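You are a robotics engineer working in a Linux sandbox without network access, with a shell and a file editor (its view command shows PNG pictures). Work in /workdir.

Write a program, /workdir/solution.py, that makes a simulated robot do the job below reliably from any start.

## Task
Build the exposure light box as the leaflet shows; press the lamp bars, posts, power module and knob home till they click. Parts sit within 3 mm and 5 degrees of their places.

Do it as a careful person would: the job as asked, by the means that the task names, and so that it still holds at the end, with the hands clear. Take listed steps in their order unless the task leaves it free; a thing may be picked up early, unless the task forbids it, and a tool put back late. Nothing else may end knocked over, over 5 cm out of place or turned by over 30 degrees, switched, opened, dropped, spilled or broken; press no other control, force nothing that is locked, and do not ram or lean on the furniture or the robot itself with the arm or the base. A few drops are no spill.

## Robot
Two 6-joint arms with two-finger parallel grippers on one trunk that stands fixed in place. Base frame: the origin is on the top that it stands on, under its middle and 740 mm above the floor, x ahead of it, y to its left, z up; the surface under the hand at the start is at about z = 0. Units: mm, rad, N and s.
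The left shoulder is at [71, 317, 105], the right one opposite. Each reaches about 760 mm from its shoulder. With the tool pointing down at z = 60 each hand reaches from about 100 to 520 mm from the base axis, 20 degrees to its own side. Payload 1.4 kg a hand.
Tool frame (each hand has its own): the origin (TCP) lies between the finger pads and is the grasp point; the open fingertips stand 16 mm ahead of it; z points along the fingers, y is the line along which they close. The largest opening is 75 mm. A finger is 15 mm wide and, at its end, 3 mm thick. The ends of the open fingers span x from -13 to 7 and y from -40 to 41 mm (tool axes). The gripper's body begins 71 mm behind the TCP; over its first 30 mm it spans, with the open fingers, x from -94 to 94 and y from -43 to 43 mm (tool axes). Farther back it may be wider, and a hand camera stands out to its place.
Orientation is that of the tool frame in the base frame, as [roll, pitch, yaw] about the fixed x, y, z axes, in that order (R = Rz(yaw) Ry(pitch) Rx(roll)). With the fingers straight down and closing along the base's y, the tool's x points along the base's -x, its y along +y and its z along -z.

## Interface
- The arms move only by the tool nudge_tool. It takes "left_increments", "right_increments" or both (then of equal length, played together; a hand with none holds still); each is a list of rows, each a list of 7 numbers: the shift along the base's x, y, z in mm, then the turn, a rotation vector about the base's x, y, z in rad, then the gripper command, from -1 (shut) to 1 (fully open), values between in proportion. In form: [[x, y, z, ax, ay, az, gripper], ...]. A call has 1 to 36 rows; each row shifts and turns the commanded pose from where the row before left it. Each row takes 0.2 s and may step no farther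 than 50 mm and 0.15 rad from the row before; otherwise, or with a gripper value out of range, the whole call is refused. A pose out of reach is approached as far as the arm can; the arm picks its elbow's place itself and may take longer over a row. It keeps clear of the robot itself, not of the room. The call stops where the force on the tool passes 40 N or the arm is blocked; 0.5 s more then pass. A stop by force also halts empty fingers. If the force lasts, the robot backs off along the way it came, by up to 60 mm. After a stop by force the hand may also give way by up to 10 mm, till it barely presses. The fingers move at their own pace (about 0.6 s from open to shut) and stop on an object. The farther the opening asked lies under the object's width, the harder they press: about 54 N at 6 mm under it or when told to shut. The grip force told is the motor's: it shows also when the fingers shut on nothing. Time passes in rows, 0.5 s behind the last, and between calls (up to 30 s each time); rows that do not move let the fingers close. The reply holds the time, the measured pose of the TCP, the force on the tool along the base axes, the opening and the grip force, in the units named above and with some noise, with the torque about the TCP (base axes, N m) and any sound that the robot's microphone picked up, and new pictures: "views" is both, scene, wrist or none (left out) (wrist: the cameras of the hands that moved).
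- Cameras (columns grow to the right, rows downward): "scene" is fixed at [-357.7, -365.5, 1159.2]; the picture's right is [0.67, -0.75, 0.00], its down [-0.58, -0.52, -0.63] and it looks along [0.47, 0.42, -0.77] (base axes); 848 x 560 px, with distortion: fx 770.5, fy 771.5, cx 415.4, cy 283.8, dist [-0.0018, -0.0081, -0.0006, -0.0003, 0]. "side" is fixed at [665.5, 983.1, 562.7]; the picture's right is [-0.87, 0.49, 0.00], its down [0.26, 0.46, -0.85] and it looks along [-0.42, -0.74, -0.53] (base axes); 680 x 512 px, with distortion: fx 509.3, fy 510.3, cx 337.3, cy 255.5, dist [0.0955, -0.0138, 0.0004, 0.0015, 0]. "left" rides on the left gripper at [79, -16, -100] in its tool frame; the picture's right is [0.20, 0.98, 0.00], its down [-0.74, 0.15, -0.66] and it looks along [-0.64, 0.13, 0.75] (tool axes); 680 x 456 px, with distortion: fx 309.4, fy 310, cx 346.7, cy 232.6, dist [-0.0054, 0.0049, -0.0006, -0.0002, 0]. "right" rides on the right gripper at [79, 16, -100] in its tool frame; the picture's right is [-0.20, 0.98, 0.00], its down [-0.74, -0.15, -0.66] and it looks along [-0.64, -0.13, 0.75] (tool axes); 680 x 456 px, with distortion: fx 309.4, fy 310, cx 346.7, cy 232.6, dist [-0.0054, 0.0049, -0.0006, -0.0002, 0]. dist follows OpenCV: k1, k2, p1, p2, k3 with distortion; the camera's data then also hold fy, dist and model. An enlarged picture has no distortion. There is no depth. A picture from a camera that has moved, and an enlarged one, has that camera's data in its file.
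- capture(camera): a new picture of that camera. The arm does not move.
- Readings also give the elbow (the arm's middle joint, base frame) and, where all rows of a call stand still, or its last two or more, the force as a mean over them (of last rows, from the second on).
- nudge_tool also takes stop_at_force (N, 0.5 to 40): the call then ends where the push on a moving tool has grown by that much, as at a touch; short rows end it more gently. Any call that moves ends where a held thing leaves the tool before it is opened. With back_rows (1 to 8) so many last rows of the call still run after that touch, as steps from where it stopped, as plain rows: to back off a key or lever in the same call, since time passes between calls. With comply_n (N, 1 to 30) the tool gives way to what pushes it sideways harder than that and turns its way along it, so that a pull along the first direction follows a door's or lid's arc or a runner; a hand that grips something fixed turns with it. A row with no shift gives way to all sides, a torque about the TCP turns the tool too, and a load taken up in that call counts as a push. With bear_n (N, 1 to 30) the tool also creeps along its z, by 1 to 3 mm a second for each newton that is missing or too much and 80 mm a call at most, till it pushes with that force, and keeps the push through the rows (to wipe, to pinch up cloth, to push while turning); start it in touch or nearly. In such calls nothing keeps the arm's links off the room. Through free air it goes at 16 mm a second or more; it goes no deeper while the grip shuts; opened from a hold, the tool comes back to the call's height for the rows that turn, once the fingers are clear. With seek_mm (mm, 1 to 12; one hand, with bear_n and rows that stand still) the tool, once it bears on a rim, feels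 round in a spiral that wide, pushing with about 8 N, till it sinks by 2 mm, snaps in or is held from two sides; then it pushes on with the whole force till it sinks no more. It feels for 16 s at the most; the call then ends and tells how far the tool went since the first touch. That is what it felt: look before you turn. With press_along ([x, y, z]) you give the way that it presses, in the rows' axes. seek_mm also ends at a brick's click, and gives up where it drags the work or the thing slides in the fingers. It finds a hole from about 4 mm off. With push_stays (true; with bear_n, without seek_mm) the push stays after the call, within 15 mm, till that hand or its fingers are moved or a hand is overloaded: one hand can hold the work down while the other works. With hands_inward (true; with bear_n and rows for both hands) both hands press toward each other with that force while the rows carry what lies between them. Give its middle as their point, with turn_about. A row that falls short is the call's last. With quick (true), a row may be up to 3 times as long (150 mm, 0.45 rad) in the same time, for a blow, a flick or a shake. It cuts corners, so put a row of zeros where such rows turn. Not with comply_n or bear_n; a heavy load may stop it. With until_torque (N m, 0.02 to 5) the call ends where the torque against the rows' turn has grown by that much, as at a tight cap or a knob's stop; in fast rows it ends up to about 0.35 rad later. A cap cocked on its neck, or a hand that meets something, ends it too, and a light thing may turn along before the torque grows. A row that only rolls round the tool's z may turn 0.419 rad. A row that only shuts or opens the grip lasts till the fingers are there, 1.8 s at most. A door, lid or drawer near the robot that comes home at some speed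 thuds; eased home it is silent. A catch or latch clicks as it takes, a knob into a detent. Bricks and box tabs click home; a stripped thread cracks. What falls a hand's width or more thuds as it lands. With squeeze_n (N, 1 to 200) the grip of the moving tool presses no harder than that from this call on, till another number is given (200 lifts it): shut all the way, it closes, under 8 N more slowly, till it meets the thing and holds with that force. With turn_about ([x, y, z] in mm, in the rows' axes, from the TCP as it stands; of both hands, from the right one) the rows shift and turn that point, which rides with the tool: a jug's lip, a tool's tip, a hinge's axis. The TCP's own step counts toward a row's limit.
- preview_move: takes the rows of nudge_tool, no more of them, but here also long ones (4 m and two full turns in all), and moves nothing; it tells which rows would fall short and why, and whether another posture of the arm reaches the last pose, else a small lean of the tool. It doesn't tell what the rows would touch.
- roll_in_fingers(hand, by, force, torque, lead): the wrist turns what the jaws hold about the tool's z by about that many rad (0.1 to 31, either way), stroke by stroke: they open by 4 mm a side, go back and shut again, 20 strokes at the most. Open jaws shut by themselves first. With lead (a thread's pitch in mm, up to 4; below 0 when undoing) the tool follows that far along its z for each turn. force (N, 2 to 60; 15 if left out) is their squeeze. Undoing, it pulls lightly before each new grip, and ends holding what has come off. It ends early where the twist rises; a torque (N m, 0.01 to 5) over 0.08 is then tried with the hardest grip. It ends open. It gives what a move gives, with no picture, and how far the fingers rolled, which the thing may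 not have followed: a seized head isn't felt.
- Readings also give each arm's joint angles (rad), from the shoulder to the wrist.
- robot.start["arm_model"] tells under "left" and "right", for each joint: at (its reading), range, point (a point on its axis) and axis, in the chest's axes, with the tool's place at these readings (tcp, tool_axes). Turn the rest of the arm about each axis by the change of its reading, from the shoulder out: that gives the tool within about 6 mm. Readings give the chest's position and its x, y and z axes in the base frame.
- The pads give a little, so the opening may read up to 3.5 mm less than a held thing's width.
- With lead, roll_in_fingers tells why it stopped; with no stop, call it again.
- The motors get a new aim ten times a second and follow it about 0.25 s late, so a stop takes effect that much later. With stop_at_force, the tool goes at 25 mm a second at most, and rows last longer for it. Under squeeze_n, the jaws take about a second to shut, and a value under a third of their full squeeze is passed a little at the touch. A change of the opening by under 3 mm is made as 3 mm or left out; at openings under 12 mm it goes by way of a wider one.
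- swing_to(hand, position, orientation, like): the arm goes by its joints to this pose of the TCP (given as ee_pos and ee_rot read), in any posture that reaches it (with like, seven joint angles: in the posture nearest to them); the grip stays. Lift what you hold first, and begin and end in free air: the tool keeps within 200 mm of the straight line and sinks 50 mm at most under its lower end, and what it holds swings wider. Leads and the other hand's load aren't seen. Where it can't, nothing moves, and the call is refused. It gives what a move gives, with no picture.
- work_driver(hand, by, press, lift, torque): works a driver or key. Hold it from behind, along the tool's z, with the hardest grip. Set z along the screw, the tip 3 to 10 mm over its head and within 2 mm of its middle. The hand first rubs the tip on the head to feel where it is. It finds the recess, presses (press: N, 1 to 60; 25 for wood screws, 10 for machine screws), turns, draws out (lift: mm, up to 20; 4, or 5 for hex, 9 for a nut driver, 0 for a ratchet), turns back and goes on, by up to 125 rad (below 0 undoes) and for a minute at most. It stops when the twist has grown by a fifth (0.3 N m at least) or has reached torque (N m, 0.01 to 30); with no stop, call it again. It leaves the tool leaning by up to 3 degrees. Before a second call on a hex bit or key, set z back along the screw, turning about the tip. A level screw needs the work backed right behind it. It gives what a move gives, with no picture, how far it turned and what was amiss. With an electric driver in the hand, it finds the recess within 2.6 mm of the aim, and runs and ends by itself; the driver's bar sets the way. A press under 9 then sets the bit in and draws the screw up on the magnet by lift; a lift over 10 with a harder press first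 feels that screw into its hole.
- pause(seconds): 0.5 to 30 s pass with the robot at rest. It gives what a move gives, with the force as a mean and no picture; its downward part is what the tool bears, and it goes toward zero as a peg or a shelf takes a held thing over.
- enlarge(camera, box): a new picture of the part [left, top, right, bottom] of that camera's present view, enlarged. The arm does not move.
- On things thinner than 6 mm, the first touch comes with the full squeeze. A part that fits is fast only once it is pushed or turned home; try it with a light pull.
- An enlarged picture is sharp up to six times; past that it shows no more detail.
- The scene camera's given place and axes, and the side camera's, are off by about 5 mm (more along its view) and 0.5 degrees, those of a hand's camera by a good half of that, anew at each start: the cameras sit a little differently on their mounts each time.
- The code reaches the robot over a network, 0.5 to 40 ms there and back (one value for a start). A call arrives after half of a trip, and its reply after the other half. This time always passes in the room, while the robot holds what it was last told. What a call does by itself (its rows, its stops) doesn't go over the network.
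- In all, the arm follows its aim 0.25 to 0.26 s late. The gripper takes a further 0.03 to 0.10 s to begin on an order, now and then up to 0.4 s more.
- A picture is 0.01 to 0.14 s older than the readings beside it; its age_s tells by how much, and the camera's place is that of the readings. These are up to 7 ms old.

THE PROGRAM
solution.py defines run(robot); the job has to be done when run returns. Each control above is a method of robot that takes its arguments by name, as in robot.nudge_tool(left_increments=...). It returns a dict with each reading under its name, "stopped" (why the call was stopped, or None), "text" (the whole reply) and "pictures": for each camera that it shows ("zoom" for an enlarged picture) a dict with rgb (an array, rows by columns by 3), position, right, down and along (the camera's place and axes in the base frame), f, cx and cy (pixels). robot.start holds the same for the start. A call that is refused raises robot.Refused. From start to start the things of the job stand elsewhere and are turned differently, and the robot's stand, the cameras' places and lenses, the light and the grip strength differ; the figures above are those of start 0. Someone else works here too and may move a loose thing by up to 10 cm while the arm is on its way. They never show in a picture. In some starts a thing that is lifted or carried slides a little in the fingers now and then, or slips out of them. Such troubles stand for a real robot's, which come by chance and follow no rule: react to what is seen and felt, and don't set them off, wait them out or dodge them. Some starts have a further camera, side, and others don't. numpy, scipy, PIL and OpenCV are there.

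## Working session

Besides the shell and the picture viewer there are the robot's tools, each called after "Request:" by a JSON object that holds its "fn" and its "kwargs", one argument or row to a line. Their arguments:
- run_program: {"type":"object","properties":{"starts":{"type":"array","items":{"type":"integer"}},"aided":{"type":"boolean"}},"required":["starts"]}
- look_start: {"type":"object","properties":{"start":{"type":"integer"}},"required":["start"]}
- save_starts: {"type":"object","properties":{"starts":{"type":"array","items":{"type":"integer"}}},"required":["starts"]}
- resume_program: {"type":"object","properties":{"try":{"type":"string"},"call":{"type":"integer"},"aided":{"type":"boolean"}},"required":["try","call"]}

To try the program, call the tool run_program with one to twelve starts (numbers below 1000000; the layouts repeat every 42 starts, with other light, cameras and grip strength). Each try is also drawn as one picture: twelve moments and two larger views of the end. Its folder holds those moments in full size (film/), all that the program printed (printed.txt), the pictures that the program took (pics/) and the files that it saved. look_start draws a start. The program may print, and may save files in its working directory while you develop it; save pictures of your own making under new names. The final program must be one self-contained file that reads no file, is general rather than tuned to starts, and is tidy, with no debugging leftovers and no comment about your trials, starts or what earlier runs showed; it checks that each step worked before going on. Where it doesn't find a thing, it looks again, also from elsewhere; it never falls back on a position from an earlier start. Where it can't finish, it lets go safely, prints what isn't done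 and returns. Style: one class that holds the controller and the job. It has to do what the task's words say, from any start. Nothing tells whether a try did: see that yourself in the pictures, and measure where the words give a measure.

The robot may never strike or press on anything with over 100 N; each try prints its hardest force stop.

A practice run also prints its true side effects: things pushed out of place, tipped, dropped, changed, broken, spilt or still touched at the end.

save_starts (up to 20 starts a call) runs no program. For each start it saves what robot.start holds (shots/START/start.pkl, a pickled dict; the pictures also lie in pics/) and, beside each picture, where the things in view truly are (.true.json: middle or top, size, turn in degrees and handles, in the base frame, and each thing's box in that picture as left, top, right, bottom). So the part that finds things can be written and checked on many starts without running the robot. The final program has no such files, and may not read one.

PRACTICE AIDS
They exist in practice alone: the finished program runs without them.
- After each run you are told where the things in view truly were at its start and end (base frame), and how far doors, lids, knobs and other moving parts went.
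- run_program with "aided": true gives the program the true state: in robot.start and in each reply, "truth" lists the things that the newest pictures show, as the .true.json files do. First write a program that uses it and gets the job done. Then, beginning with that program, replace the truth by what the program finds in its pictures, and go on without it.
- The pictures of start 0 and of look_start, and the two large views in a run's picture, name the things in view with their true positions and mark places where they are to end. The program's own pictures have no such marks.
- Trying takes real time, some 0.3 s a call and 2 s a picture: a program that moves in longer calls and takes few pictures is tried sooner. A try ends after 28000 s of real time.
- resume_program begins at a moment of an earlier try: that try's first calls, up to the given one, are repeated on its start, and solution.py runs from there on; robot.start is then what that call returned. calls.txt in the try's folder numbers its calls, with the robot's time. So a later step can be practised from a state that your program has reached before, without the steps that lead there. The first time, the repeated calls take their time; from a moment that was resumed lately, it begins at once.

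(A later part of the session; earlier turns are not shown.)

```bash
cd /workdir && cat src/d_vision.py src/e_search.py
```

```text
# ---------------------------------------------------------------- pictures

# Doubts about a pose, as shifts and turns in kit axes.
ROUGHLY, CLOSELY = (5, 5, 1.5, 0.04, 0.04, 0.1), (2, 2, 1.5, 0.03, 0.03, 0.03)
HAND_DOUBT, FIXED_DOUBT = np.diag(np.repeat((2.2, 0.007), 3)), np.diag(np.repeat((1.2, 0.002), 3))


def shot_of(picture):
    """A picture with its camera's data and its colour gradients, which are kept in hundredths."""
    axes = np.array([picture[k] for k in ('right', 'down', 'along')], float).T
    image = cv2.GaussianBlur(np.asarray(picture['rgb'], np.float32), (0, 0), 0.8)
    gx, gy = (cv2.Sobel(image, -1, *order, scale=12.5).round().astype(np.int16) for order in ((1, 0), (0, 1)))
    dist = picture.get('dist')
    return Record(pose=pose(picture['position'], Rotation.from_matrix(axes).as_matrix()),
                  focal=np.array([picture['f'], picture.get('fy') or picture['f']]),
                  centre=np.array([picture['cx'], picture['cy']]) - 0.5,
                  dist=np.zeros(5) if dist is None else np.array(dist, float),
                  image=image.round().astype(np.uint8), gx=gx, gy=gy, size=np.array(image.shape[1::-1]),
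                  hidden=np.zeros(image.shape[:2], np.uint8), bodies=[],
                  noise=max(0.35, float(np.percentile(np.linalg.norm(gx[::3, ::3] / 100, axis=2), 40))),
                  white=np.percentile(image[::4, ::4], 95, axis=(0, 1)).astype(np.float32) + 1)


def project(shot, P):
    """Pixels of points in the camera's axes."""
    xy = P[..., :2] / np.maximum(P[..., 2:], 1.0)
    x, y = np.clip(xy[..., 0], -2, 2), np.clip(xy[..., 1], -2, 2)
    k1, k2, p1, p2, k3 = shot.dist
    r = np.minimum(x * x + y * y, 2.2)
    bend = np.stack([2 * p1 * x * y + p2 * (r + 2 * x * x), 2 * p2 * x * y + p1 * (r + 2 * y * y)], -1)
    return (xy * (1 + r * (k1 + r * (k2 + r * k3)))[..., None] + bend) * shot.focal + shot.centre


def fineness(shot, point):
    """Pixels per mm at a point."""
    return shot.focal[0] / np.linalg.norm(point - shot.pose[:3, 3], axis=-1)


def sample(image, uv, mode=cv2.INTER_LINEAR):
    """The image's values at pixels uv (rows, columns, 2)."""
    return cv2.remap(image, np.ascontiguousarray(np.clip(uv, -9999, 9999), np.float32), None, mode)


def in_view(shot, P, border=4, cover=2):
    """Which points, in the camera's axes, lie in the picture and aren't behind an arm (2) or also a finger (1)."""
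    uv = project(shot, P)
    ok = (P[..., 2] > 25) & (uv >= border).all(-1) & (uv < shot.size - border - 1).all(-1)
    px = np.where(ok[..., None], uv + 0.5, 0).astype(int)
    return ok & (shot.hidden[px[..., 1], px[..., 0]] < cover)


def free_share(eye, P, bodies, shrink=0.25):
    """The share of each line of sight, from eye to the points P, that comes before bodies, given as (pose, boxes)."""
    free = np.ones(len(P))
    for T, boxes in bodies:
        back = inv(T)
        o = carry(back, eye)
        d = carry(back, P) - o
        d = 1 / np.where(np.abs(d) < 1e-9, 1e-9, d)[:, None]
        mid, half = (boxes[:, :3] - o) * d, (boxes[:, 3:] - shrink) * np.abs(d)
        near, far = (mid - half).max(-1), (mid + half).min(-1)
        free = np.minimum(free, np.where((near < far) & (far > 0), near, 1).min(-1))
    return free


def blocked(eye, P, bodies):
    return free_share(eye, P, bodies) < 1


def showing(shot, form, T, bodies=()):
    """Indices of the edge points of a shape at pose T that the picture should show."""
    eye = shot.pose[:3, 3]
    sight = unit(carry(inv(T), eye) - form.points)
    a, b = (sight * form.face).sum(1), (sight * form.other).sum(1)
    outline = (a * b < 0) & ((np.maximum(a, b) > 0.03) | form.smooth)
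    crease = (np.minimum(a, b) >= 0) & (np.maximum(a, b) > 0.15) & ~form.smooth
    ok = (outline | crease) & (np.abs((sight * form.along).sum(1)) < 0.97)
    ok &= in_view(shot, carry(inv(shot.pose) @ T, form.points))
    i = np.flatnonzero(ok)
    return i[~blocked(eye, carry(T, form.points[i]), [(T, form.boxes), *shot.bodies, *bodies])]


def drawn(shot, form, index, T):
    """Pixels and picture normals of edge points, for the shape's pose T in the camera's axes."""
    P = carry(T, form.points[index])
    uv = project(shot, P)
    t = unit(project(shot, P + 0.2 * form.along[index] @ T[:3, :3].T) - uv)
    return uv, np.c_[-t[:, 1], t[:, 0]]


def edge_profiles(shot, form, index, C, reach):
    """How clearly an edge of the right direction lies at each pixel across the edge points, up to reach pixels off.

    Also gives the exact offsets of those edges, and how much each point counts, which is less where they crowd.
    """
    uv, normal = drawn(shot, form, index, C)
    steps = np.arange(-np.ceil(reach) - 1, np.ceil(reach) + 2)
    at = uv[:, None] + steps[:, None] * normal[:, None]
    gx, gy = (sample(g, at, cv2.INTER_CUBIC) / 100 for g in (shot.gx, shot.gy))
    nx, ny = normal[:, :1, None], normal[:, 1:, None]
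    across, along = gx * nx + gy * ny, gy * nx - gx * ny
    tone = form.tone[index]
    strength = np.where(tone.any(1)[:, None], (across * tone[:, None]).sum(2), np.linalg.norm(across, axis=2))
    clean = np.maximum(strength - 1.2 * np.linalg.norm(along, axis=2) - 1.2 * shot.noise, 0)[:, 1:-1]
    low, mid, high = strength[:, :-2], strength[:, 1:-1], strength[:, 2:]
    offsets = steps[1:-1] + np.clip(0.5 * (high - low) / np.maximum(2 * mid - low - high, 1e-6), -1, 1)
    spacing = np.linalg.norm(np.diff(uv, axis=0), axis=1)
    return (clean / (clean + 4 * shot.noise + 2) * (mid >= low) * (mid > high), offsets,
            np.minimum(np.r_[spacing, 5], np.r_[5, spacing]).clip(0, 5) / 5)


def match_edges(shot, form, index, C, reach):
    """For each edge point, the offset and the clearness of the best picture edge within reach, and its weight."""
    clear, offsets, room = edge_profiles(shot, form, index, C, reach)
    best = np.arange(len(index)), (clear * np.exp(-0.7 * (offsets / reach) ** 2)).argmax(1)
    return offsets[best], clear[best], room


def linearised(views, x):
    """For each view that shows its shape: what to match, its pixels per mm, and how far its edges move with x.

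    A view is (shot, shape, function from the unknowns x to the shape's pose, bodies that may hide it).
    """
    for shot, form, place, bodies in views:
        back, T = inv(shot.pose), place(x)
        index = showing(shot, form, T, bodies)
        if len(index) > 1:
            uv, normal = drawn(shot, form, index, back @ T)
            near = np.array([back @ place(x + d) for d in np.eye(len(x)) * 1e-4])
            P = form.points[index] @ np.swapaxes(near[:, :3, :3], 1, 2) + near[:, None, :3, 3]
            slopes = ((project(shot, P) - uv) * normal).sum(2).T / 1e-4
            yield (shot, form, index, back @ T), shot.focal[0] / np.linalg.norm(P[0].mean(0)), slopes


def hunt(views, spread):
    """The unknowns, anywhere within about twice their spread, that put most edges of the shapes on picture edges."""
    random, tables = np.random.default_rng(0), []
    for match, _, slopes in linearised(views, np.zeros(len(spread))):
        reach = int(np.clip(2.5 * np.linalg.norm(slopes * spread, axis=1).max(), 3, 150))
        clear, _, room = edge_profiles(*match, reach)
        some = random.permutation(len(room))[:350]
        votes = np.minimum(3 * clear[some], 1) * room[some, None] * len(room) / len(some)
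        tables.append((np.float32(votes), np.float32(slopes[some] * spread), reach))
    best = np.zeros((1, len(spread)), np.float32)
    for scatter, keep in ((1.2, 40), (0.3, 12), (0.12, 4), (0.05, 1)):
        tries = best[random.integers(len(best), size=1200)] + scatter * random.normal(size=(1200, len(spread)))
        tries = np.vstack([best, np.float32(tries)])
        score = -0.5 * (tries ** 2).sum(1)
        for votes, slopes, reach in tables:
            width = 2 * int(max(1, reach * scatter / 25)) + 1
            votes = cv2.blur(cv2.dilate(votes, np.ones((1, width))), (width, 1))
            at = np.clip(tries @ slopes.T + reach + 0.5, 0, 2 * reach).astype(int)
            score += votes[np.arange(len(votes)), at].sum(1)
        best = tries[np.argsort(-score)[:keep]]
    return best[0] * spread


def fit_edges(views, spread, reaches, x=0):
    """Fits unknowns x, of the given spread about zero, to picture edges within each reach (mm) in turn.

    Gives x and its covariance.
    """
    information = prior = np.diag(np.asarray(spread, float) ** -2)
    x = x + np.zeros(len(prior))
    for reach in reaches:
        rows = []
        for match, scale, slopes in linearised(views, x):
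            pixels = max(2.0, reach * scale)
            offset, clear, room = match_edges(*match, pixels)
            rows.append(np.c_[offset, clear * room, np.full(len(room), pixels), slopes])
        if rows:
            (offset, weight, pixels), J, step = np.vstack(rows).T[:3], np.vstack(rows)[:, 3:], 0 * x
            for narrowing in np.geomspace(1, 6, 5):
                miss = (J @ step - offset) / np.maximum(pixels / narrowing, 0.5)
                w = weight / (1 + miss ** 2) ** 2 / np.maximum(1.0, pixels / 3) ** 2
                information = J.T @ (J * w[:, None]) + prior
                step = np.linalg.solve(information, J.T @ (w * offset) - prior @ x)
            x = x + step
    return x, inv(information)


def support(shot, form, T, bodies=()):
    """How much of a shape's edges shows, the share that the picture bears out, and the share of its right colour."""
    index, C = showing(shot, form, T, bodies), inv(shot.pose) @ T
    if len(index) < 2:
        return 0.0, 0.0, 0.0
    slack = max(1.2, 0.4 * fineness(shot, T[:3, 3]))
    offset, clear, room = match_edges(shot, form, index, C, slack + 0.5)
    share = (np.minimum(clear * 4, 1) / (1 + (offset / slack) ** 4) * room).sum() / (room.sum() + 1)
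    right = [[0.5]]
    for colour, box in form.paints:
        P = skin([box * (1, 1, 1, 0.8, 0.6, 0.6)], box[3:].max() / 5)
        P = P[in_view(shot, carry(C, P), cover=1) & ~blocked(shot.pose[:3, 3], carry(T, P), bodies)]
        if len(P):
            right.append(colour_share(colour, sample(shot.image, project(shot, carry(C, P))[None])[0] / shot.white))
    return room.sum(), share, np.concatenate(right).mean()


def convincing(fit, held=False):
    """Whether a fit is believed. Gloss can hide a part's colour; many good edges or a grip on it make up for that."""
    enough = 0.56 if fit.colour > 0.35 or held else 0.7 if fit.colour > 0.1 or fit.amount > 250 else 1
    return fit.amount > 25 and fit.share > enough


def credit(fit):
    """How well a fit is borne out; in doubt, a part is taken to stand upright."""
    return fit.evidence * (1 + 0.15 * fit.pose[2, 2])


def refine(sort, T, shots, bodies):
    """Fits a part from a rough guess, which may also be taken to lie with one of its short axes level."""
    reach = np.sqrt(((sort.skin - sort.middle) ** 2).mean(0) @ (1 - np.eye(3)))
    up = np.roll(T[2, :3], -reach.argmin())
    roll = (np.arctan2(up[2], up[1]) + np.pi / 4) % (np.pi / 2) - np.pi / 4
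    frames = [T @ pose(sort.middle, about(reach.argmin(), angle)) for angle in [roll] + [0.0] * int(abs(roll) > 0.05)]
    return max((examine(sort.form, frame @ pose(-sort.middle), shots, bodies, 2.5 / np.r_[1, 1, 1, reach + 8], frame)
                for frame in frames), key=credit)


def examine(form, T, shots, bodies, spread, frame=None, carrier=None):
    """Fits a shape from a guess in the shots that show it best, each of which may be aimed a little off.

    spread is the doubt about the guess, in the frame or else about the shape's middle in kit axes. The guess
    shares the error of the camera named as its carrier. Gives the pose, also in each camera's axes,
    and how well the shots bear it out.
    """
    middle = carry(T, form.points.mean(0))
    worth = [len(showing(shot, form, T, bodies)) * min(fineness(shot, middle), 2.5) for shot in shots]
    shots = [shots[i] for i in np.argsort(worth)[::-1][:4] if worth[i] > 0]
    frame = pose(middle) if frame is None else frame
    local = inv(frame) @ T
    errors = [shot.doubt @ np.eye(6, 6 + 6 * len(shots), 6 + 6 * k) for k, shot in enumerate(shots)]
    shared = sum((e for e, shot in zip(errors, shots) if shot.name == carrier), np.zeros((6, 6 + 6 * len(shots))))
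    place = lambda x, error=0: turned(nudged(frame, x[:6]) @ local, (error - shared) @ x, middle)
    views = [(shot, form, functools.partial(place, error=e), bodies) for e, shot in zip(errors, shots)]
    spread = np.r_[spread, np.ones(6 * len(shots))]
    x, covariance = fit_edges(views, spread, (2.5, 1.5, 1, 0.5), hunt(views, spread))
    amount, share, colour = np.reshape([support(s, form, where(x), bodies) for s, _, where, _ in views], (-1, 3)).T
    shares = share.tolist()  # DEV
    share, colour = (float(amount @ v / (amount.sum() + 1)) for v in (share, colour))
    lever = np.array([motion(place(x), place(x + d)) / 1e-4 for d in np.eye(len(x)) * 1e-4])
    return Record(pose=place(x), seen={s.name: inv(s.pose) @ where(x) for s, _, where, _ in views},
                  views=[(s.name, round(a), round(h, 2), (e @ x)[:3].round(1).tolist()) for e, s, a, h in zip(errors, shots, amount, shares)],  # DEV
                  share=share, colour=colour, amount=amount.sum(), doubt=np.sqrt(np.diag(lever.T @ covariance @ lever)),
                  evidence=amount.sum() * (share - 0.5) * min(colour, 0.55))


def plan_view(shots, middle, half, cell, relief=True):
    """The pictures laid over each other as seen from above; with relief, heights count from the ground.

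    Gives the cells' places as complex numbers, and a function of a height and a colour's name (or 'edge')
    that tells the spectrum of how much of it is there. An edge's direction counts twice in its phase.
    """
    counts = [fft.next_fast_len(int(2 * h / cell)) for h in half]
    x, y = np.meshgrid(*[(c + (np.arange(n) - n / 2) * cell).astype(np.float32) for c, n in zip(middle, counts)])
    base = ground(np.dstack([x, y])) * relief

    @functools.lru_cache(2)
    def slices(z):
        found = []
        for shot in shots:
            P = carry(inv(shot.pose), np.dstack([x, y, base + z])).astype(np.float32)
            seen = cv2.erode(in_view(shot, P, cover=1).astype(np.uint8), np.ones((3, 3)))
            if seen.any():
                far = np.linalg.norm(P, axis=2)
                fine = shot.focal[0] / far
                image = cv2.GaussianBlur(shot.image, (0, 0), max(0.3, 0.3 * cell * np.median(fine[seen > 0])))
                weight = seen * (max(shot.pose[2, 3] - z, 1) / far) ** 2 * np.minimum(fine, 1)
                found.append((sample(image, project(shot, P)) / shot.white, weight.astype(np.float32)))
        return found

    @functools.lru_cache(None)
    def layer(z, what):
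        total, weights = np.zeros(x.shape, np.complex64), 0.03
        for rgb, weight in slices(z):
            if what == 'edge':
                tone = np.log(rgb + 0.08)
                slope = (cv2.Scharr(tone, -1, 1, 0) + 1j * cv2.Scharr(tone, -1, 0, 1)) / 32
                value = -(slope ** 2).sum(2) / ((np.abs(slope) ** 2).sum(2) + 0.008)
            else:
                value = colour_share(what, rgb)
            total, weights = total + value * weight, weights + weight
        return fft.fft2((total / weights).astype(np.complex64))

    return Record(places=x + 1j * y, layer=layer, cell=cell)


def probes(form, T, cell):
    """What a plan view shows of a shape at pose T: for each height and layer, places and their weights."""
    R, spot = T[:3, :3], lambda P: P[:, 0] + 1j * P[:, 1]
    P, along = carry(T, form.points), form.along @ R.T
    spacing = np.linalg.norm(np.diff(P, axis=0), axis=1)
    length = np.minimum(np.r_[spacing, 4], np.r_[4, spacing])
    length *= (np.maximum(form.face @ R[2], form.other @ R[2]) > 0.7) & (np.abs(along[:, 2]) < 0.7) & ~form.smooth
    level = np.round(P[:, 2] / 4) * 4
    found = [(z, 'edge', spot(P[level == z]), (spot(along).conj() ** 2 * length / length.sum())[level == z])
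             for z in np.unique(level) if length[level == z].sum() > 0.12 * length.sum()]
    for colour in dict(form.paints):
        boxes = [box for name, box in form.paints if name == colour]
        low, high = np.percentile(carry(T, skin(boxes, 999)), (0, 100), axis=0)
        z = np.round((0.25 * low[2] + 0.75 * high[2]) / 4) * 4
        grid = np.mgrid[low[0] - 12:high[0] + 12:cell / 2, low[1] - 12:high[1] + 12:cell / 2].reshape(2, -1).T
        local = carry(inv(T), np.c_[grid, np.full(len(grid), (low[2] + high[2]) / 2)])
        away = np.min([box_distance(local, box) for box in boxes], 0)
        inside, around = away < 0, (away > 4) & (away < 12)
        weight = (inside / inside.sum() - 0.6 * around / around.sum()) / len(dict(form.paints))
        found.append((z, colour, spot(grid)[inside | around], weight[inside | around]))
    return sorted(found, key=lambda probe: probe[0])


def sweep(plan, form, T, count, span=2 * np.pi):
    """The likeliest poses, with their scores, of a shape that lies as at T but shifted and turned on the table."""
    wanted, size = probes(form, T, plan.cell), plan.places.shape
    radius = np.linalg.norm(carry(T, form.points)[:, :2], axis=1).max()
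    best, turn = np.full(size, -9.0), np.zeros(size)
    n = int(span * radius / (1.6 * plan.cell)) + 1
    for yaw in (np.arange(n) - (n - 1) / 2) * span / n:
        total = 0
        for z, what, at, weight in wanted:
            p = -at * np.exp(1j * yaw) / plan.cell
            kernel = np.zeros(size, np.complex64)
            np.add.at(kernel, (np.round(p.imag).astype(int) % size[0], np.round(p.real).astype(int) % size[1]),
                      (weight * (np.exp(-2j * yaw) if what == 'edge' else 1)).astype(np.complex64))
            total = total + fft.fft2(kernel) * plan.layer(z, what)
        score = fft.ifft2(total).real
        turn[score > best] = yaw
        best = np.maximum(best, score)
    peaks = np.flatnonzero(best >= cv2.dilate(best, np.ones((5, 5))))
    return [(best.flat[i], flat(plan.places.flat[i].real, plan.places.flat[i].imag, 0, turn.flat[i]) @ T)
            for i in peaks[np.argsort(-best.flat[peaks])[:count]]]


def relief(bodies, middle, half):
    """A function that tells the height of all that is known under points, within a part of the table."""
    low, counts = np.subtract(middle, half) - 60, ((np.array(half) + 60) / 2).astype(int)
    cells = np.c_[low + 4 * np.indices(counts).reshape(2, -1).T, np.zeros(counts.prod())]
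    heights = 1e6 * (1 - free_share(EZ * 1e6, cells, [(T, boxes[boxes[:, 2] < 200]) for T, boxes in bodies
                                                      if boxes[0, 2] < 200])).reshape(counts)
    return lambda P: heights[tuple(np.moveaxis(np.clip((P[..., :2] - low) / 4 + 0.5, 0, counts - 1).astype(int), -1, 0))]


def sketch(shot, colour, bodies, alike):
    """A shot redrawn without distortion at about 1 mm a pixel, leaving out the known bodies that look alike.

    Gives its projection matrix, its pixels per mm, the depth to which the view is free, and four layers:
    the edges' doubled direction (two layers), their strength, and the share of a colour.
    """
    eye, centre = shot.pose[:3, 3], shot.pose[:3, :3] @ np.r_[(shot.size / 2 - shot.centre) / shot.focal, 1]
    fine = shot.focal[0] * max(-centre[2], 0.3) / eye[2]
    step = max(fine, 1)
    uv = np.dstack(np.meshgrid(*[np.arange(0, n, step) for n in shot.size]))
    rays = np.dstack([(uv - shot.centre) / shot.focal, np.ones(uv.shape[:2])]) * 3000
    rgb = sample(cv2.GaussianBlur(shot.image, (0, 0), 0.4 * step), project(shot, rays)) / shot.white
    slope = (cv2.Scharr(np.log(rgb + 0.08), -1, 1, 0) + 1j * cv2.Scharr(np.log(rgb + 0.08), -1, 0, 1)) / 32
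    few, seen = carry(shot.pose, rays[1::3, 1::3]), in_view(shot, rays, 4 + 2 * step, 1)
    free, new = (cv2.resize(free_share(eye, few.reshape(-1, 3), *which).reshape(few.shape[:2]), seen.shape[::-1],
                            interpolation=cv2.INTER_NEAREST) for which in ((bodies,), (alike, -2)))
    known = (new < 1) & (new <= free)
    edges = -(slope ** 2).sum(2) / ((np.abs(slope) ** 2).sum(2) + 0.004) * seen * (1 - 0.7 * known)
    share = np.where(seen & ~known, np.minimum(colour_share(colour, rgb), 0.7), 0.3)
    lens = np.vstack([np.c_[np.diag(shot.focal), shot.centre] / step, EZ])
    return Record(matrix=np.float32(lens @ inv(shot.pose)[:3]), eye=eye, scale=fine / step,
                  depth=np.float32(3000 * free * seen),
                  layers=np.dstack([edges.real, edges.imag, np.abs(edges), share]).astype(np.float32))


def glimpse(view, layers, P):
    """A sketch's layers at points P (rows, columns, 3), with nothing where it doesn't see them; also their pixels."""
    h = P.reshape(-1, 3) @ view.matrix[:, :3].T + view.matrix[:, 3]
    uv, depth = (h[:, :2] / np.maximum(h[:, 2:], 1)).reshape(*P.shape[:2], 2), h[:, 2].reshape(P.shape[:2])
    seen = (depth > 25) & (depth < sample(view.depth, uv, cv2.INTER_NEAREST) + 12)
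    return sample(layers, uv) * seen[..., None], uv.view(np.complex64)[..., 0], seen


def judge(form, views, height, blur, random):
    """A function that scores many poses of a shape at once by sketches, blurred by so many mm."""
    spacing = np.linalg.norm(np.diff(form.points, axis=0, append=0), axis=1).clip(0, 4) * (1 - 0.5 * form.smooth)
    some = random.choice(len(spacing), 48 if blur > 2 else 120, p=spacing / spacing.sum())
    boxes = np.array([box for colour, box in form.paints if colour == form.paints[0][0]])
    boxes = boxes[np.arange(24) % len(boxes)]
    inside = boxes[:, :3] + boxes[:, 3:] * random.permuted(np.linspace([-0.85] * 3, 0.85, 24), axis=0)
    points = np.float32(np.vstack([inside, form.points[some], form.points[some] + form.along[some]]))
    stacks = []
    for view in views:
        layers = cv2.GaussianBlur(view.layers, (0, 0), max(blur * view.scale, 0.6))
        stacks.append(np.dstack([layers[..., :2] / (layers[..., 2:3] + 0.4 / blur),
                                 np.minimum(layers[..., 3], 0.7) - 0.3]))

    def score(T):
        R, shift = np.float32(T[:, :3, :3]), np.float32(T[:, None, :3, 3])
        P = points @ R.swapaxes(1, 2) + shift
        total, weight = 0, 0.3
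        for view, layers in zip(views, stacks):
            values, at, seen = glimpse(view, layers, P)
            eye = ((np.float32(view.eye) - shift) @ R)[:, 0]
            a, b = (eye @ n[some].T > (n * form.points)[some].sum(1) for n in (form.face, form.other))
            shown = (a ^ b) + 0.5 * (a & b & ~form.smooth[some])
            rim = slice(24, 24 + len(some))
            along = (at[:, rim.stop:] - at[:, rim]) ** 2
            edges = (values[:, rim, 0] * along.real + values[:, rim, 1] * along.imag) / (np.abs(along) + 0.01)
            total += (edges * shown).sum(1) / (shown.sum(1) + 1) + 1.5 * values[:, :24, 2].mean(1)
            weight += seen.mean(1)
        above = P[..., 2] - height(P)
        return total / np.sqrt(weight) - 3 * (above[:, :24] < -1).mean(1) - 0.1 * (above.min(1) / blur - 2).clip(0)

    return lambda T: np.concatenate([score(T[i:i + 2000]) for i in range(0, len(T), 2000)])


def rummage(sort, shots, bodies, alike, middle, half, random):
    """The likeliest poses of a part that may lie any way up, on or against anything, in a part of the table."""
    form, height = sort.form, relief(bodies, middle, half)
    views = [sketch(shot, form.paints[0][0], bodies, alike) for shot in shots]
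    spots = np.float32(random.uniform(-1, 1, (400, 500, 3)) * (*half, 0) + (*middle, 0))
    spots[..., 2] = height(spots) + random.exponential(20, spots.shape[:2])
    looks = [glimpse(view, view.layers, spots) for view in views]
    odds = (sum(values[..., 3] for values, _, _ in looks) / (sum(seen for _, _, seen in looks) + 0.5)).ravel() ** 5 + 1e-9

    n = 16000
    lean = random.normal(size=(n, 3)) * random.choice((0, 0.15, 0.6), (n, 1))
    R = (Rotation.from_rotvec(lean).as_matrix() @ about(2, random.uniform(-np.pi, np.pi, n))
         @ random.choice(sort.rests, n)[:, :3, :3])
    T, anchors = np.tile(np.eye(4), (n, 1, 1)), skin([form.paints[0][1] * (1, 1, 1, 0.5, 0.5, 0.5)], 5)
    T[:, :3, :3] = R
    T[:, :3, 3] = (random.choice(spots.reshape(-1, 3), n, p=odds / odds.sum())
                   - (R @ random.choice(anchors, n)[..., None])[..., 0])
    arms = np.sqrt(((sort.skin - sort.middle) ** 2).mean(0) @ (1 - np.eye(3)))
    for blur, keep, rounds in ((6, 120, 3), (3, 40, 5), (1.5, 14, 6)):
        score = judge(form, views, height, blur, random)
        T = T[np.argsort(-score(T))]
        T = np.r_[distinct(sort, T, keep, 2 * blur), distinct(sort, T, keep // 2, 35)]
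        for scatter in np.geomspace(blur, blur / 3, rounds):
            d = random.normal(size=(len(T), 24, 6)) * scatter / np.r_[1, 1, 1, arms] * (np.arange(24)[:, None] > 0)
            steps = np.tile(np.eye(4), (len(T), 24, 1, 1))
            steps[..., :3, :3] = Rotation.from_rotvec(d[..., 3:].reshape(-1, 3)).as_matrix().reshape(len(T), 24, 3, 3)
            steps[..., :3, 3] = d[..., :3] + sort.middle - steps[..., :3, :3] @ sort.middle
            tries = T[:, None] @ steps
            T = tries[np.arange(len(T)), score(tries.reshape(-1, 4, 4)).reshape(len(T), 24).argmax(1)]
    return T[np.argsort(-score(T))]


def distinct(sort, poses, count, apart):
    """The first so many poses in which a part fills space differently by some mm."""
    spread = np.sqrt(((sort.skin - sort.middle) ** 2).mean(0))
    R, kept = poses[:, :3, :3], []
    marks = np.c_[R @ sort.middle + poses[:, :3, 3], (R * spread @ R.swapaxes(1, 2)).reshape(-1, 9)]
    left = np.arange(len(poses))
    while len(left) and len(kept) < count:
        kept.append(left[0])
        left = left[np.linalg.norm(marks[left] - marks[left[0]], axis=1) > apart]
    return poses[kept]
```

```bash
cd /workdir && cat src/m_class.py src/n_look.py
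```

```text
# ---------------------------------------------------------------- the controller and the job


class LightBoxBuilder:
    """Drives the two arms and builds the box. Poses are in kit axes, and joints are true ones unless called read."""

    def __init__(self, robot):
        self.robot = robot
        self.random = np.random.default_rng(1)
        self.plate, self.kinds = plate_shape(), kit_kinds()
        self.stand = np.eye(4)
        self.fixtures = [(np.eye(4), np.array([solid(0, 0, -40, 80, 3000, 3000), solid(800, 0, 0, 270, 600, 3000)]))]
        self.parts = [Record(kind=sort, pose=None, last=None, seat=None, seen_by=None, studied=False)
                      for sort in self.kinds for _ in sort.seats]
        self.heard, self.headroom, self.in_work = '', 0, None
        self.arms = {hand: Record(name=hand, error=np.zeros(24), stand=np.eye(4), sightings=[], bias=np.zeros(6),
                                  way=np.zeros(6), lead=np.zeros(6), astray=False, grip=1.0, part=None, setbacks=[])
                     for hand in SIDE}
        self.absorb(robot.start)
        self.cameras = {name: shot_of(picture) for name, picture in robot.start['pictures'].items()}
        for name, camera in self.cameras.items():
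            camera.mount = inv(self.arms[name].read_pose) @ camera.pose if name in SIDE else camera.pose
        for arm in self.arms.values():
            arm.aim = arm.goal = arm.read

    # ------------------------------------------------------------ readings

    def absorb(self, reply):
        """Takes in a reply. The tool's pose is read more finely than the joints, so it refines them."""
        for hand, arm in self.arms.items():
            arm.read_pose = pose(reply[hand + '_ee_pos'], Rotation.from_euler('xyz', reply[hand + '_ee_rot']).as_matrix())
            q = joints_of(hand, reply[hand + '_joint angles'])
            J = jacobian(q) * np.repeat((15000, 2000), 3)[:, None]
            miss = motion(tool_pose(hand, q), arm.read_pose) * np.repeat((15, 2000), 3)
            arm.read = q + np.linalg.solve(J.T @ J + np.eye(6) * 700 ** 2, J.T @ miss)
            arm.force, arm.opening = np.array(reply[hand + '_ft_force']), reply[hand + '_opening']
            if arm.part:
                arm.part.pose = self.tool(arm) @ arm.hold
        self.heard += str(reply.get('heard', ''))

    def joints(self, arm):
        return true_joints(arm.read, arm.error)

    def tool(self, arm, q=None):
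        return arm.stand @ tool_pose(arm.name, self.joints(arm) if q is None else q)

    def solve(self, arm, T):
        """Joints for tool poses, and their room to the limits, both as they truly stand and as they are read."""
        q, room = solve_arm(arm.name, inv(arm.stand) @ T)
        read_room = solve_arm(arm.name, inv(arm.stand @ pose(EX * made_up(arm.error))) @ T, arm.error[:6])[1]
        return q, np.minimum(room, read_room)

    def other(self, arm):
        return next(a for a in self.arms.values() if a is not arm)

    # ------------------------------------------------------------ moving

    def send(self, arm, aims, **how):
        """Plays joint commands as rows of tool increments. After a stop, the command is known only roughly."""
        rows, first = [], arm.aim
        for aim in np.clip(aims, JOINT_LOW, JOINT_HIGH):
            d = motion(tool_pose(arm.name, arm.aim), tool_pose(arm.name, aim))
            n = int(max(np.linalg.norm(d[:3]) / 49, np.linalg.norm(d[3:]) / 0.148)) + 1
            rows += [np.r_[d / n, arm.grip].tolist()] * n
            arm.aim = aim
        for i in range(0, len(rows), 36):
            reply = self.robot.nudge_tool(**{arm.name + '_increments': rows[i:i + 36]}, **how)
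            self.absorb(reply)
            stopped = reply['stopped'] or next((v for k, v in reply.items() if 'out of reach' in k), None)
            if stopped:
                arm.aim, arm.astray = (first + arm.aim) / 2, True
                if reply['stopped'] or not arm.lead.any():
                    arm.aim, arm.goal, (arm.bias, arm.way, arm.lead) = arm.read, arm.read, np.zeros((3, 6))
                raise RuntimeError(f'the {arm.name} arm was stopped: {stopped}')

    def follow(self, arm, path, rest=1, force=None, trust=1.0):
        """Goes along joints given row by row, leading each joint by its friction.

        With a force, the soft joints are led further, so that the fingertips come to push down with it.
        Without one the tool is in free air, and a share (trust) of what it falls short by is made up for from then on.
        """
        path, aims = np.asarray(path), []
        leads = np.linspace(arm.lead, (force or 0) * press_lead(path[-1]), len(path) + 1)[1:]
        for goal, lead in zip(read_joints(path, arm.error), leads):
            arm.way, arm.goal, arm.lead = np.clip(arm.way + (goal - arm.goal) / 0.003, -1, 1), goal, lead
            aims.append(goal + arm.bias + arm.way * FRICTION_LAG + lead)
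        self.send(arm, aims + aims[-1:] * rest)
        if force is None:
            self.trim(arm, trust)

    def trim(self, arm, trust):
        """Learns from how far an arm in free air fell short. One that has met something gives way instead."""
        miss = arm.goal - arm.read
        if np.linalg.norm(arm.force) > 18 and np.abs(miss).max() > 0.05:
            arm.goal = arm.read
            self.send(arm, np.linspace(arm.aim, arm.aim - miss, 4))
            raise RuntimeError(f'the {arm.name} hand has met something')
        if arm.astray:
            arm.aim, arm.goal, arm.astray = arm.aim - miss, arm.read, False
        else:
            arm.bias = arm.bias + trust * np.clip(miss, -0.06, 0.06)

    def straight(self, arm, T, pace=20, **how):
        """Moves the tool in a straight line."""
        begin = true_joints(arm.goal, arm.error)
        start = self.tool(arm, begin)
        d = gap(start, self.eased(arm, T))
        n = int(np.linalg.norm(d[:3]) / 8 + np.linalg.norm(d[3:]) / 0.05) + 1
        q, room = self.solve(arm, np.array([nudged(start, d * k / n) for k in range(1, n + 1)]))
        if room.min() < -0.06:
            raise RuntimeError(f'a pose is out of reach of the {arm.name} arm')
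        self.follow(arm, paced(arm.name, [begin, *q], pace), **how)

    def settle(self, arm, T, trusts=(1, 0.5), out=EZ):
        """Brings the tool to a pose in free air.

        The joints stick, have play and stop with some scatter, so they always take the same run-up,
        and their misses are averaged over several of them.
        """
        T = self.eased(arm, T)
        goal, above = self.solve(arm, np.array([T, shifted(T, out * 8)]))[0]
        back = above - goal + RUN_UP * np.sign(above - goal - 0.001)
        for trust in trusts:
            self.follow(arm, goal + np.outer((1, 1, 0.5, 0), back), trust=trust)

    def bear(self, arm, force, rows=3):
        """Makes the fingertips push straight down where they are."""
        self.follow(arm, [self.joints(arm)] * rows, force=force)

    def fingers(self, arm, opening, rows=3, **how):
        arm.grip = float(np.clip(2 * opening / FULL_OPEN - 1, -1, 1))
        self.send(arm, [arm.aim] * rows, **how)

    # ------------------------------------------------------------ keeping clear

    def bodies(self, *without):
        """All that stands about, as (pose, boxes)."""
        lying = [(p.pose, p.kind.hull) for p in self.parts if p.pose is not None and not any(p is w for w in without)]
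        return [*self.fixtures, (self.stand, MAST), *lying]

    def balls(self, arm, q=None, opening=None):
        middles, radii, T = robot_balls(arm.name, self.joints(arm) if q is None else q,
                                        arm.opening if opening is None else opening)
        return carry(arm.stand, middles), radii, arm.stand @ T

    def clearance(self, arm, q, opening, bodies, load=None, alone=False):
        """For each row of joints, the least distance of the arm and its load (points in tool axes) from anything."""
        P, r, T = self.balls(arm, q, opening)
        foot = slice(len(HAND), len(HAND) + 6)
        room = ball_distance(P[:, HAND_CORE], r[HAND_CORE], P[:, foot], r[foot]) - 5
        Q, s, _ = self.balls(self.other(arm), parked(self.other(arm).name) if alone else None)
        near = np.r_[HAND_CORE, len(HAND):len(s)]
        moving = np.r_[:len(HAND), len(HAND) + 2:len(r)]
        P, r = P[:, moving], r[moving]
        if load is not None:
            P = np.concatenate([P, load @ np.swapaxes(T[:, :3, :3], 1, 2) + T[:, None, :3, 3]], 1)
            r = np.r_[r, np.ones(len(load))]
        return np.min([room, ball_distance(P, r, Q[near], s[near]) - 5, body_distance(P, r, bodies),
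                       (P[..., 2] - r).min(1) - self.headroom], 0)

    def room_for(self, arm, q, alone=False):
        """The clearance of an arm with its fingers and its load as they are now."""
        load = None if arm.part is None else carry(arm.hold, arm.part.kind.skin)
        return self.clearance(arm, q, arm.opening, self.bodies(arm.part), load, alone)

    def route(self, arm, goal):
        """A clear path by the joints to the goal, as its corners."""
        start = self.joints(arm)
        check = lambda q: np.minimum(self.room_for(arm, q), wrist_radius(q) - 60)
        ends = check(np.array([start, goal])) - 2
        paths = [[start, goal]]
        for scale in np.geomspace(0.1, 0.9, 240):
            detour = self.random.normal(size=(2, 6)) * (0.4, 0.5, 0.5, 0.5, 0.4, 0.4) - (0, 1, 0.2, 0, 0, 0)
            via = start + np.outer(np.sort(self.random.beta(0.5, 0.5, 2)), goal - start) + scale * detour
            paths.append([start, *np.clip(via, JOINT_LOW + 0.15, JOINT_HIGH - 0.1), goal])
        paths.sort(key=lambda corners: np.linalg.norm(np.diff(corners, axis=0), axis=1).sum())
        for margin, corners in itertools.product((25, 12, 4), paths if ends[1] > -2 else ()):
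            q = np.vstack([np.linspace(a, b, int(np.abs(b - a).max() / 0.04) + 2) for a, b in zip(corners, corners[1:])])
            gone = np.abs(q[:, None] - np.array([start, goal])).max(2)
            need = np.minimum((np.minimum(ends, margin) + 4 * margin * gone).min(1), margin)
            if (check(q[2::5]) > need[2::5]).all() and (check(q) > need).all():
                return corners
        raise RuntimeError(f'no clear way for the {arm.name} arm')

    def travel(self, arm, goal, rest=1):
        """Takes the arm to the given joints round all things, after moving the other arm off if need be."""
        for last in (False, True):
            try:
                return self.follow(arm, paced(arm.name, self.route(arm, goal), 44 if arm.part is None else 34), rest)
            except RuntimeError as trouble:
                trace('travel:', trouble)
                if last or not any(word in str(trouble) for word in ('no clear way', 'would meet')):
                    raise
                self.park(self.other(arm))

    def post(self, arm, q):
        """Takes a hand's camera to a vantage, or as far toward it as it can go."""
        try:
            self.travel(arm, q, rest=2)
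        except RuntimeError as trouble:
            print(f'Looking from elsewhere: {trouble}')
            self.send(arm, [arm.aim] * 2)

    def park(self, arm, *swing):
        goal = parked(arm.name, *swing)
        if np.abs(goal - self.joints(arm)).max() > 0.1:
            self.follow(arm, paced(arm.name, self.route(arm, goal), 44))

    # ------------------------------------------------------------ looking

    def eye(self, name, q=None):
        """The pose of a camera."""
        if name not in SIDE:
            return self.stand @ self.cameras[name].mount
        return self.tool(self.arms[name], q) @ nudged(self.cameras[name].mount, self.arms[name].error[12:18])

    def mask(self, shot, name, depth=np.inf):
        """Notes in a shot what the robot hides, as far as it is nearer than depth."""
        shot.hidden[:], shot.bodies = 0, []
        for arm in self.arms.values():
            P, r, T = self.balls(arm)
            boxes = finger_boxes(arm.opening)
            shot.bodies.append((T, boxes))
            for finger in np.split(boxes, 2):
                corners = carry(inv(shot.pose) @ T, skin(finger, 999, 1.5))
                if corners[:, 2].min() > 5:
                    cv2.fillConvexPoly(shot.hidden, cv2.convexHull(project(shot, corners).astype(np.int32)), 1)
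            P = carry(inv(shot.pose), P)
            solid_part = np.r_[HAND[:, 4] == 0, np.ones(len(r) - len(HAND), bool)]
            for i in np.flatnonzero(solid_part & (P[:, 2] > 1.5 * r + 10) & (P[:, 2] < depth + r)
                                    & (np.abs(P[:, :2]).max(1) < 2 * P[:, 2])):
                size = int(shot.focal[0] * (r[i] + (3 if i < len(HAND) else 12)) / P[i, 2])
                cv2.circle(shot.hidden, project(shot, P[i]).astype(int).tolist(), size, 2, -1)

    def picture(self, name, around=None):
        """A new shot, enlarged to the given points if they take up little of the view."""
        camera, eye, depth, box = self.cameras[name], self.eye(name), np.inf, None
        if around is not None:
            P = carry(inv(eye), around)
            uv, depth = np.clip(project(camera, P), 0, camera.size), P[:, 2].mean()
            half = camera.size / 2 * max((np.ptp(uv, axis=0) / camera.size).max(), 1 / 5)
            middle = np.clip((uv.min(0) + uv.max(0)) / 2, half, camera.size - half)
            if half[0] < 0.4 * camera.size[0]:
                box = np.r_[middle - half, middle + half].round().astype(int).tolist()
        reply = self.robot.enlarge(camera=name, box=box) if box else self.robot.capture(camera=name)
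        self.heard += str(reply.get('heard', ''))
        shot = shot_of(reply['pictures']['zoom' if box else name])
        shot.name, shot.pose, shot.white = name, eye, camera.white
        shot.doubt = HAND_DOUBT if name in SIDE else FIXED_DOUBT
        self.mask(shot, name, depth)
        return shot

    def pictures(self, names, points, margin):
        """Shots of the points and their surroundings, from the named cameras and the fixed ones that see them."""
        around = np.vstack([points + margin * step for step in (EX, -EX, EY, -EY)])
        shots = []
        for name, camera in self.cameras.items():
            camera.pose = self.eye(name)
            P = carry(inv(camera.pose), points)
            self.mask(camera, name, P[:, 2].mean())
            if (name in names or name not in SIDE) and in_view(camera, P).mean() > 0.1:
                shots.append(self.register(self.picture(name, around), points.mean(0)))
        return shots

    def register(self, shot, spot):
        """Corrects a shot's pose by what it shows of the box so far, and notes the doubt that is left about a spot."""
        hiding = lambda own: [(p.pose, p.kind.hull + (0, 0, 0, 1, 1, 1)) for p in self.parts
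                              if p.pose is not None and p is not own]
        known = [(p.kind.form, p.pose, hiding(p) + [(np.eye(4), np.array([PLATE]))]) for p in self.parts
                 if p.seat is not None and p.kind.clicks] + [(self.plate, np.eye(4), hiding(None))]
        views = [(shot, form, functools.partial(turned, T, pivot=spot), bodies) for form, T, bodies in known
                 if len(showing(shot, form, T, bodies)) > 5]
        fits = []
        for spread in np.outer((1, 2, 3.5), np.diag(shot.doubt)):
            x, covariance = fit_edges(views, spread, (1.5, 0.7, 0), hunt(views, spread))
            amount, share, _ = np.reshape([support(s, form, place(x), b) for s, form, place, b in views], (-1, 3)).T
            fits.append((amount @ (share - 0.55), x, covariance))
            if amount @ (share - 0.75) >= 0:
                break
        evidence, x, covariance = max(fits, key=lambda fit: fit[0])
        shot.note = shot.name, x[:3].round(1).tolist(), round(evidence)  # DEV
        shot.evidence, shot.spot = evidence, spot
        if evidence > 8:
            shot.pose = inv(turned(np.eye(4), x, spot)) @ shot.pose
            shot.doubt = np.linalg.cholesky(covariance + np.diag(np.repeat((0.15, 0.001), 3) ** 2))
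        return shot

    def fit_plate(self, shot, T):
        """Fits the plate from a guess. Gives the fit's support, the pose as seen, and that pose's covariance."""
        for reaches in ((14, 9, 5, 3), (2, 0, 0)):
            view = (shot, self.plate, functools.partial(nudged, T), [])
            x, covariance = fit_edges([view], (25, 25, 25, 0.06, 0.06, 0.08), reaches)
            T = nudged(T, x)
        whole = min(1, len(showing(shot, self.plate, T)) / len(self.plate.points) / 0.6)
        return Record(share=support(shot, self.plate, T)[1] * whole, pose=T, covariance=covariance)

    def locate_plate(self, shot, middle=(0, -25), half=(280, 280), span=0.4):
        """The best fit of the plate anywhere in a part of the table."""
        plan = plan_view([shot], middle, half, 5, relief=False)
        best = self.fit_plate(shot, np.eye(4))
        for height in (0, 20, -20, None):
            if best.share < 0.92:
                guesses = ([best.pose @ pose(EY * y) for y in (-36, 36, -72, 72)] if height is None else
                           [T for _, T in sweep(plan, self.plate, pose(EZ * height), 3, span)])
                best = max([best] + [self.fit_plate(shot, T) for T in guesses], key=lambda fit: fit.share)
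        return best

    def balance(self, shot, T):
        """Takes the plate's top as the camera's white."""
        P = carry(inv(shot.pose) @ T, skin([solid(x, -25, PLATE_TOP, PLATE_TOP, 10, 220) for x in (-88, 88)], 10))
        P = P[in_view(shot, P, cover=1)]
        if len(P):
            shot.white[:] = np.percentile(sample(shot.image, project(shot, P)[None])[0], 65, axis=0)

    def find_plate(self):
        """Finds the base plate roughly, from any camera, and sets the kit's axes by it."""
        def fits():
            for swings in SWINGS:
                for arm, swing in zip(self.arms.values(), swings):
                    arm.grip = -0.7
                    self.park(arm, swing)
                for name in sorted(self.cameras, key=lambda n: n in SIDE):
                    yield self.locate_plate(self.picture(name), (450, 0), (480, 800), 2 * np.pi)

        found = next((fit for fit in fits() if fit.share > 0.72), None)
        if found is None:
            raise RuntimeError('the base plate was not found')
        self.stand = inv(flat(*found.pose[:2, 3], 0, heading(found.pose)))
        for arm in self.arms.values():
            arm.stand = self.stand
        self.fixtures = [(np.eye(4), np.array([box])) for box in (TABLE, MAT, BACK_WALL, PLATE)] + [LEAFLET]

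    def vantage(self, arm, points, worth, room, near=None, of=None, alone=True):
        """The clear posture from which the hand's camera sees the points best, and how good it is.

        worth gives that from the postures, from which points each sees, and from the lines of sight to them.
        If they are points of a part, what stands in front of them counts too.
        """
        camera, now = self.cameras[arm.name], self.joints(arm)
        camera.pose = self.eye(arm.name)
        self.mask(camera, arm.name, 150)
        toward = carry(inv(arm.stand), points) - ARM_FOOT[arm.name]
        q = self.random.uniform((-0.7, -0.8, -0.9, 0.2, -0.9, -1.8), (0.7, 1.2, 1.0, 1.42, 0.9, 1.8), (6000, 6))
        q[:, 0] = np.clip(q[:, 0] + self.random.choice(np.arctan2(toward[:, 1], toward[:, 0]), len(q)), -2.2, 2.2)
        if near is not None:
            scatter = self.random.normal(size=q.shape) * self.random.uniform(0.03, 0.4, (len(q), 1)) * (0.4, 1, 1, 1, 1, 1)
            q = np.clip(near + scatter, JOINT_LOW + 0.1, JOINT_HIGH - 0.1)
        q[0] = now
        C = self.eye(arm.name, q).astype(np.float32)
        score = np.zeros(len(q))
        for some in np.split(np.arange(len(q)), 12):
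            sight = points.astype(np.float32) - C[some, None, :3, 3]
            score[some] = worth(q[some], in_view(camera, sight @ C[some, :3, :3], 15, 1), sight)
        score *= (self.tool(arm, q)[:, 2, 3] > room + 25) & (wrist_radius(q) > 90)
        score *= np.exp(-0.08 * np.abs(q - now).max(1))
        best = np.argsort(-score)[:250]
        best = best[self.clearance(arm, q[best], arm.opening, self.bodies(), alone=alone) > room][:80]
        if not len(best):
            return now, 0.0
        if of is not None:
            P, r, _ = self.balls(self.other(arm))
            hiding = self.bodies(of)[3:] + [(np.eye(4), np.c_[P, np.outer(r, [0.9] * 3)])] * (not alone)
            score[best] *= [1.01 - blocked(eye, points, hiding).mean() for eye in C[best, :3, 3]]
        return q[best[score[best].argmax()]], score[best].max()

    def sight_plate(self, arm):
        """Looks at the plate from a posture unlike the earlier ones, and refits the arms' errors. Gives the shot."""
        before = [s.read for s in arm.sightings]
        spots = skin([solid(0, -25, PLATE_TOP, PLATE_TOP, 270, 270)], 70)[::2]

        def worth(q, seen, sight):
            far = np.linalg.norm(sight.mean(1), axis=1)
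            novel = np.min([np.linalg.norm((q - b) * (1, 1, 1, 1.5, 1.5, 0.7), axis=1) for b in before] or [1], 0)
            return seen.mean(1) ** 3 * -sight[:, 0, 2] / far / np.maximum(far, 300) * np.minimum(novel, 2.0) ** 1.5

        self.post(arm, self.vantage(arm, spots, worth, 45)[0])
        shot = self.picture(arm.name, spots * (1.25, 1.25, 1) if len(before) > 1 else None)
        fit = self.locate_plate(shot)
        share, T, covariance = fit.share, fit.pose, fit.covariance
        trace('sight', arm.name, share, gap(np.eye(4), T) * [1, 1, 1, 57, 57, 57], arm.read)
        if share < 0.78:
            return None
        self.balance(shot, T)
        shot.pose = inv(T) @ shot.pose
        self.refit(arm, shot.pose, covariance * 0.3, np.zeros(3))
        return shot

    def refit(self, arm, eye, covariance, spot):
        """Notes where the hand's camera is, with its covariance about a spot, and fits the arm's errors anew."""
        lever = np.stack([gap(eye, turned(eye, d, spot)) / 1e-4 for d in np.eye(6) * 1e-4], 1)
        doubt = lever @ covariance @ lever.T + np.diag(np.repeat((0.4, 0.002), 3) ** 2)
        arm.sightings.append(Record(read=arm.read, eye=eye, weight=inv(np.linalg.cholesky(doubt))))
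        own, foot = arm.sightings, pose(ARM_FOOT[arm.name])
        stand = lambda error: nudged(self.stand @ foot, error[18:]) @ inv(foot)

        def misses(u):
            error = u * ARM_SPREAD
            tools = stand(error) @ tool_pose(arm.name, true_joints(np.array([s.read for s in own]), error))
            off = gap(np.array([s.eye for s in own]), tools @ nudged(self.cameras[arm.name].mount, error[12:18]))
            return np.concatenate([u] + [s.weight @ d for s, d in zip(own, off)])

        fit = least_squares(misses, arm.error / ARM_SPREAD, loss='soft_l1', f_scale=2.5, max_nfev=25)
        arm.error = fit.x * ARM_SPREAD
        arm.stand = stand(arm.error)

    def calibrate(self):
        """Learns where the hands and all cameras truly are against the plate. Gives the shots taken."""
        shots = []
        for arm in sorted(self.arms.values(), key=lambda a: np.linalg.norm(carry(self.stand, ARM_FOOT[a.name]))):
            good = (shot for shot in (self.sight_plate(arm) for _ in range(14)) if shot)
            own = list(itertools.islice(good, 8))
            if len(own) < 4:
                raise RuntimeError(f'the {arm.name} camera does not make out the plate')
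            shots += own
            trace(arm.name, np.degrees(arm.error[:6]), np.degrees(arm.error[6:12]), arm.error[12:15], np.degrees(arm.error[15:18]), arm.error[18:21], np.degrees(arm.error[21:]))
            self.park(arm)
        waiting = [name for name in self.cameras if name not in SIDE]
        for swings in SWINGS[:3]:
            for arm, swing in zip(self.arms.values(), swings if waiting else ()):
                self.park(arm, swing)
            for name in list(waiting):
                shot = self.picture(name, skin([PLATE], 999, 50))
                fit = self.locate_plate(shot, span=0.05)
                trace(name, fit.share, gap(np.eye(4), fit.pose) * [1, 1, 1, 57, 57, 57])
                if fit.share > 0.78:
                    self.balance(shot, fit.pose)
                    self.cameras[name].mount = inv(fit.pose @ self.stand) @ shot.pose
                    waiting.remove(name)
        for name in waiting:
            del self.cameras[name]
        return shots

    def scan(self, shots, points, most):
        """Adds shots from the hands until the points on the table have all been seen well."""
        def quality(seen, sight):
            far = np.linalg.norm(sight, axis=-1)
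            return seen * (sight[..., 2] / far) ** 2 * np.minimum(400 / far, 1.2)

        def lacking():
            got = sum(quality(in_view(s, carry(inv(s.pose), points), cover=1), points - s.pose[:3, 3]) for s in shots)
            return np.exp(-2.0 * got) * np.ones(len(points))

        for _ in range(most):
            need = lacking()
            worth = lambda q, seen, sight: (1 - np.exp(-2.0 * quality(seen, sight))) @ need / len(points)
            (q, gain), arm = max(((self.vantage(arm, points, worth, 45), arm) for arm in self.arms.values()
                                  if arm.part is None), key=lambda option: option[0][1])
            trace('scan', arm.name, gain, need.mean(), need.max())
            if gain < 0.02:
                break
            self.park(self.other(arm))
            self.post(arm, q)
            shots.append(self.picture(arm.name))
        return shots

    def surround(self, part, points, count):
        """Shots of points round a part from the fixed cameras, and from the hands from so many sides."""
        for arm in sorted(self.arms.values(), key=lambda arm: -self.tool(arm)[2, 3]):
            arm.grip = -0.7
            self.post(arm, parked(arm.name))
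        shots, middle = self.pictures([], points, 0), points.mean(0)
        lines = [-EZ]

        def worth(q, seen, sight):
            far, line = np.linalg.norm(sight.mean(1), axis=1), unit(sight.mean(1))
            apart = np.linalg.norm(line[:, None] - lines, axis=2).min(1)
            return seen.mean(1) ** 3 * (apart + 0.1) * np.clip(-line[:, 2], 0, 0.7) ** 2 / np.maximum(far, 240)

        for _ in range(count):
            (q, _), arm = max(((self.vantage(arm, points, worth, 40, of=part), arm) for arm in self.arms.values()),
                              key=lambda option: option[0][1])
            self.park(self.other(arm))
            self.post(arm, q)
            shots.append(self.register(self.picture(arm.name, points), middle))
            lines.append(unit(middle - shots[-1].pose[:3, 3]))
        return shots

    def overview(self):
        """Enlarged shots of the whole table from the fixed cameras."""
        tiles = [skin([solid(x, -170, 0, 0, 460, 600)], 999) for x in (-400, 0, 400)]
        return [self.picture(name, tile) for name in self.cameras if name not in SIDE for tile in tiles]

    def table_points(self):
        """Points over the part of the table that the arms can reach."""
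        P = skin([solid(0, -170, 0, 0, 1400, 600)], 60)[::2]
        far = np.min([np.linalg.norm(P - carry(self.stand, foot), axis=1) for foot in ARM_FOOT.values()], 0)
        return (P + np.outer(ground(P), EZ))[(far < 740) & (far > 90)]
```

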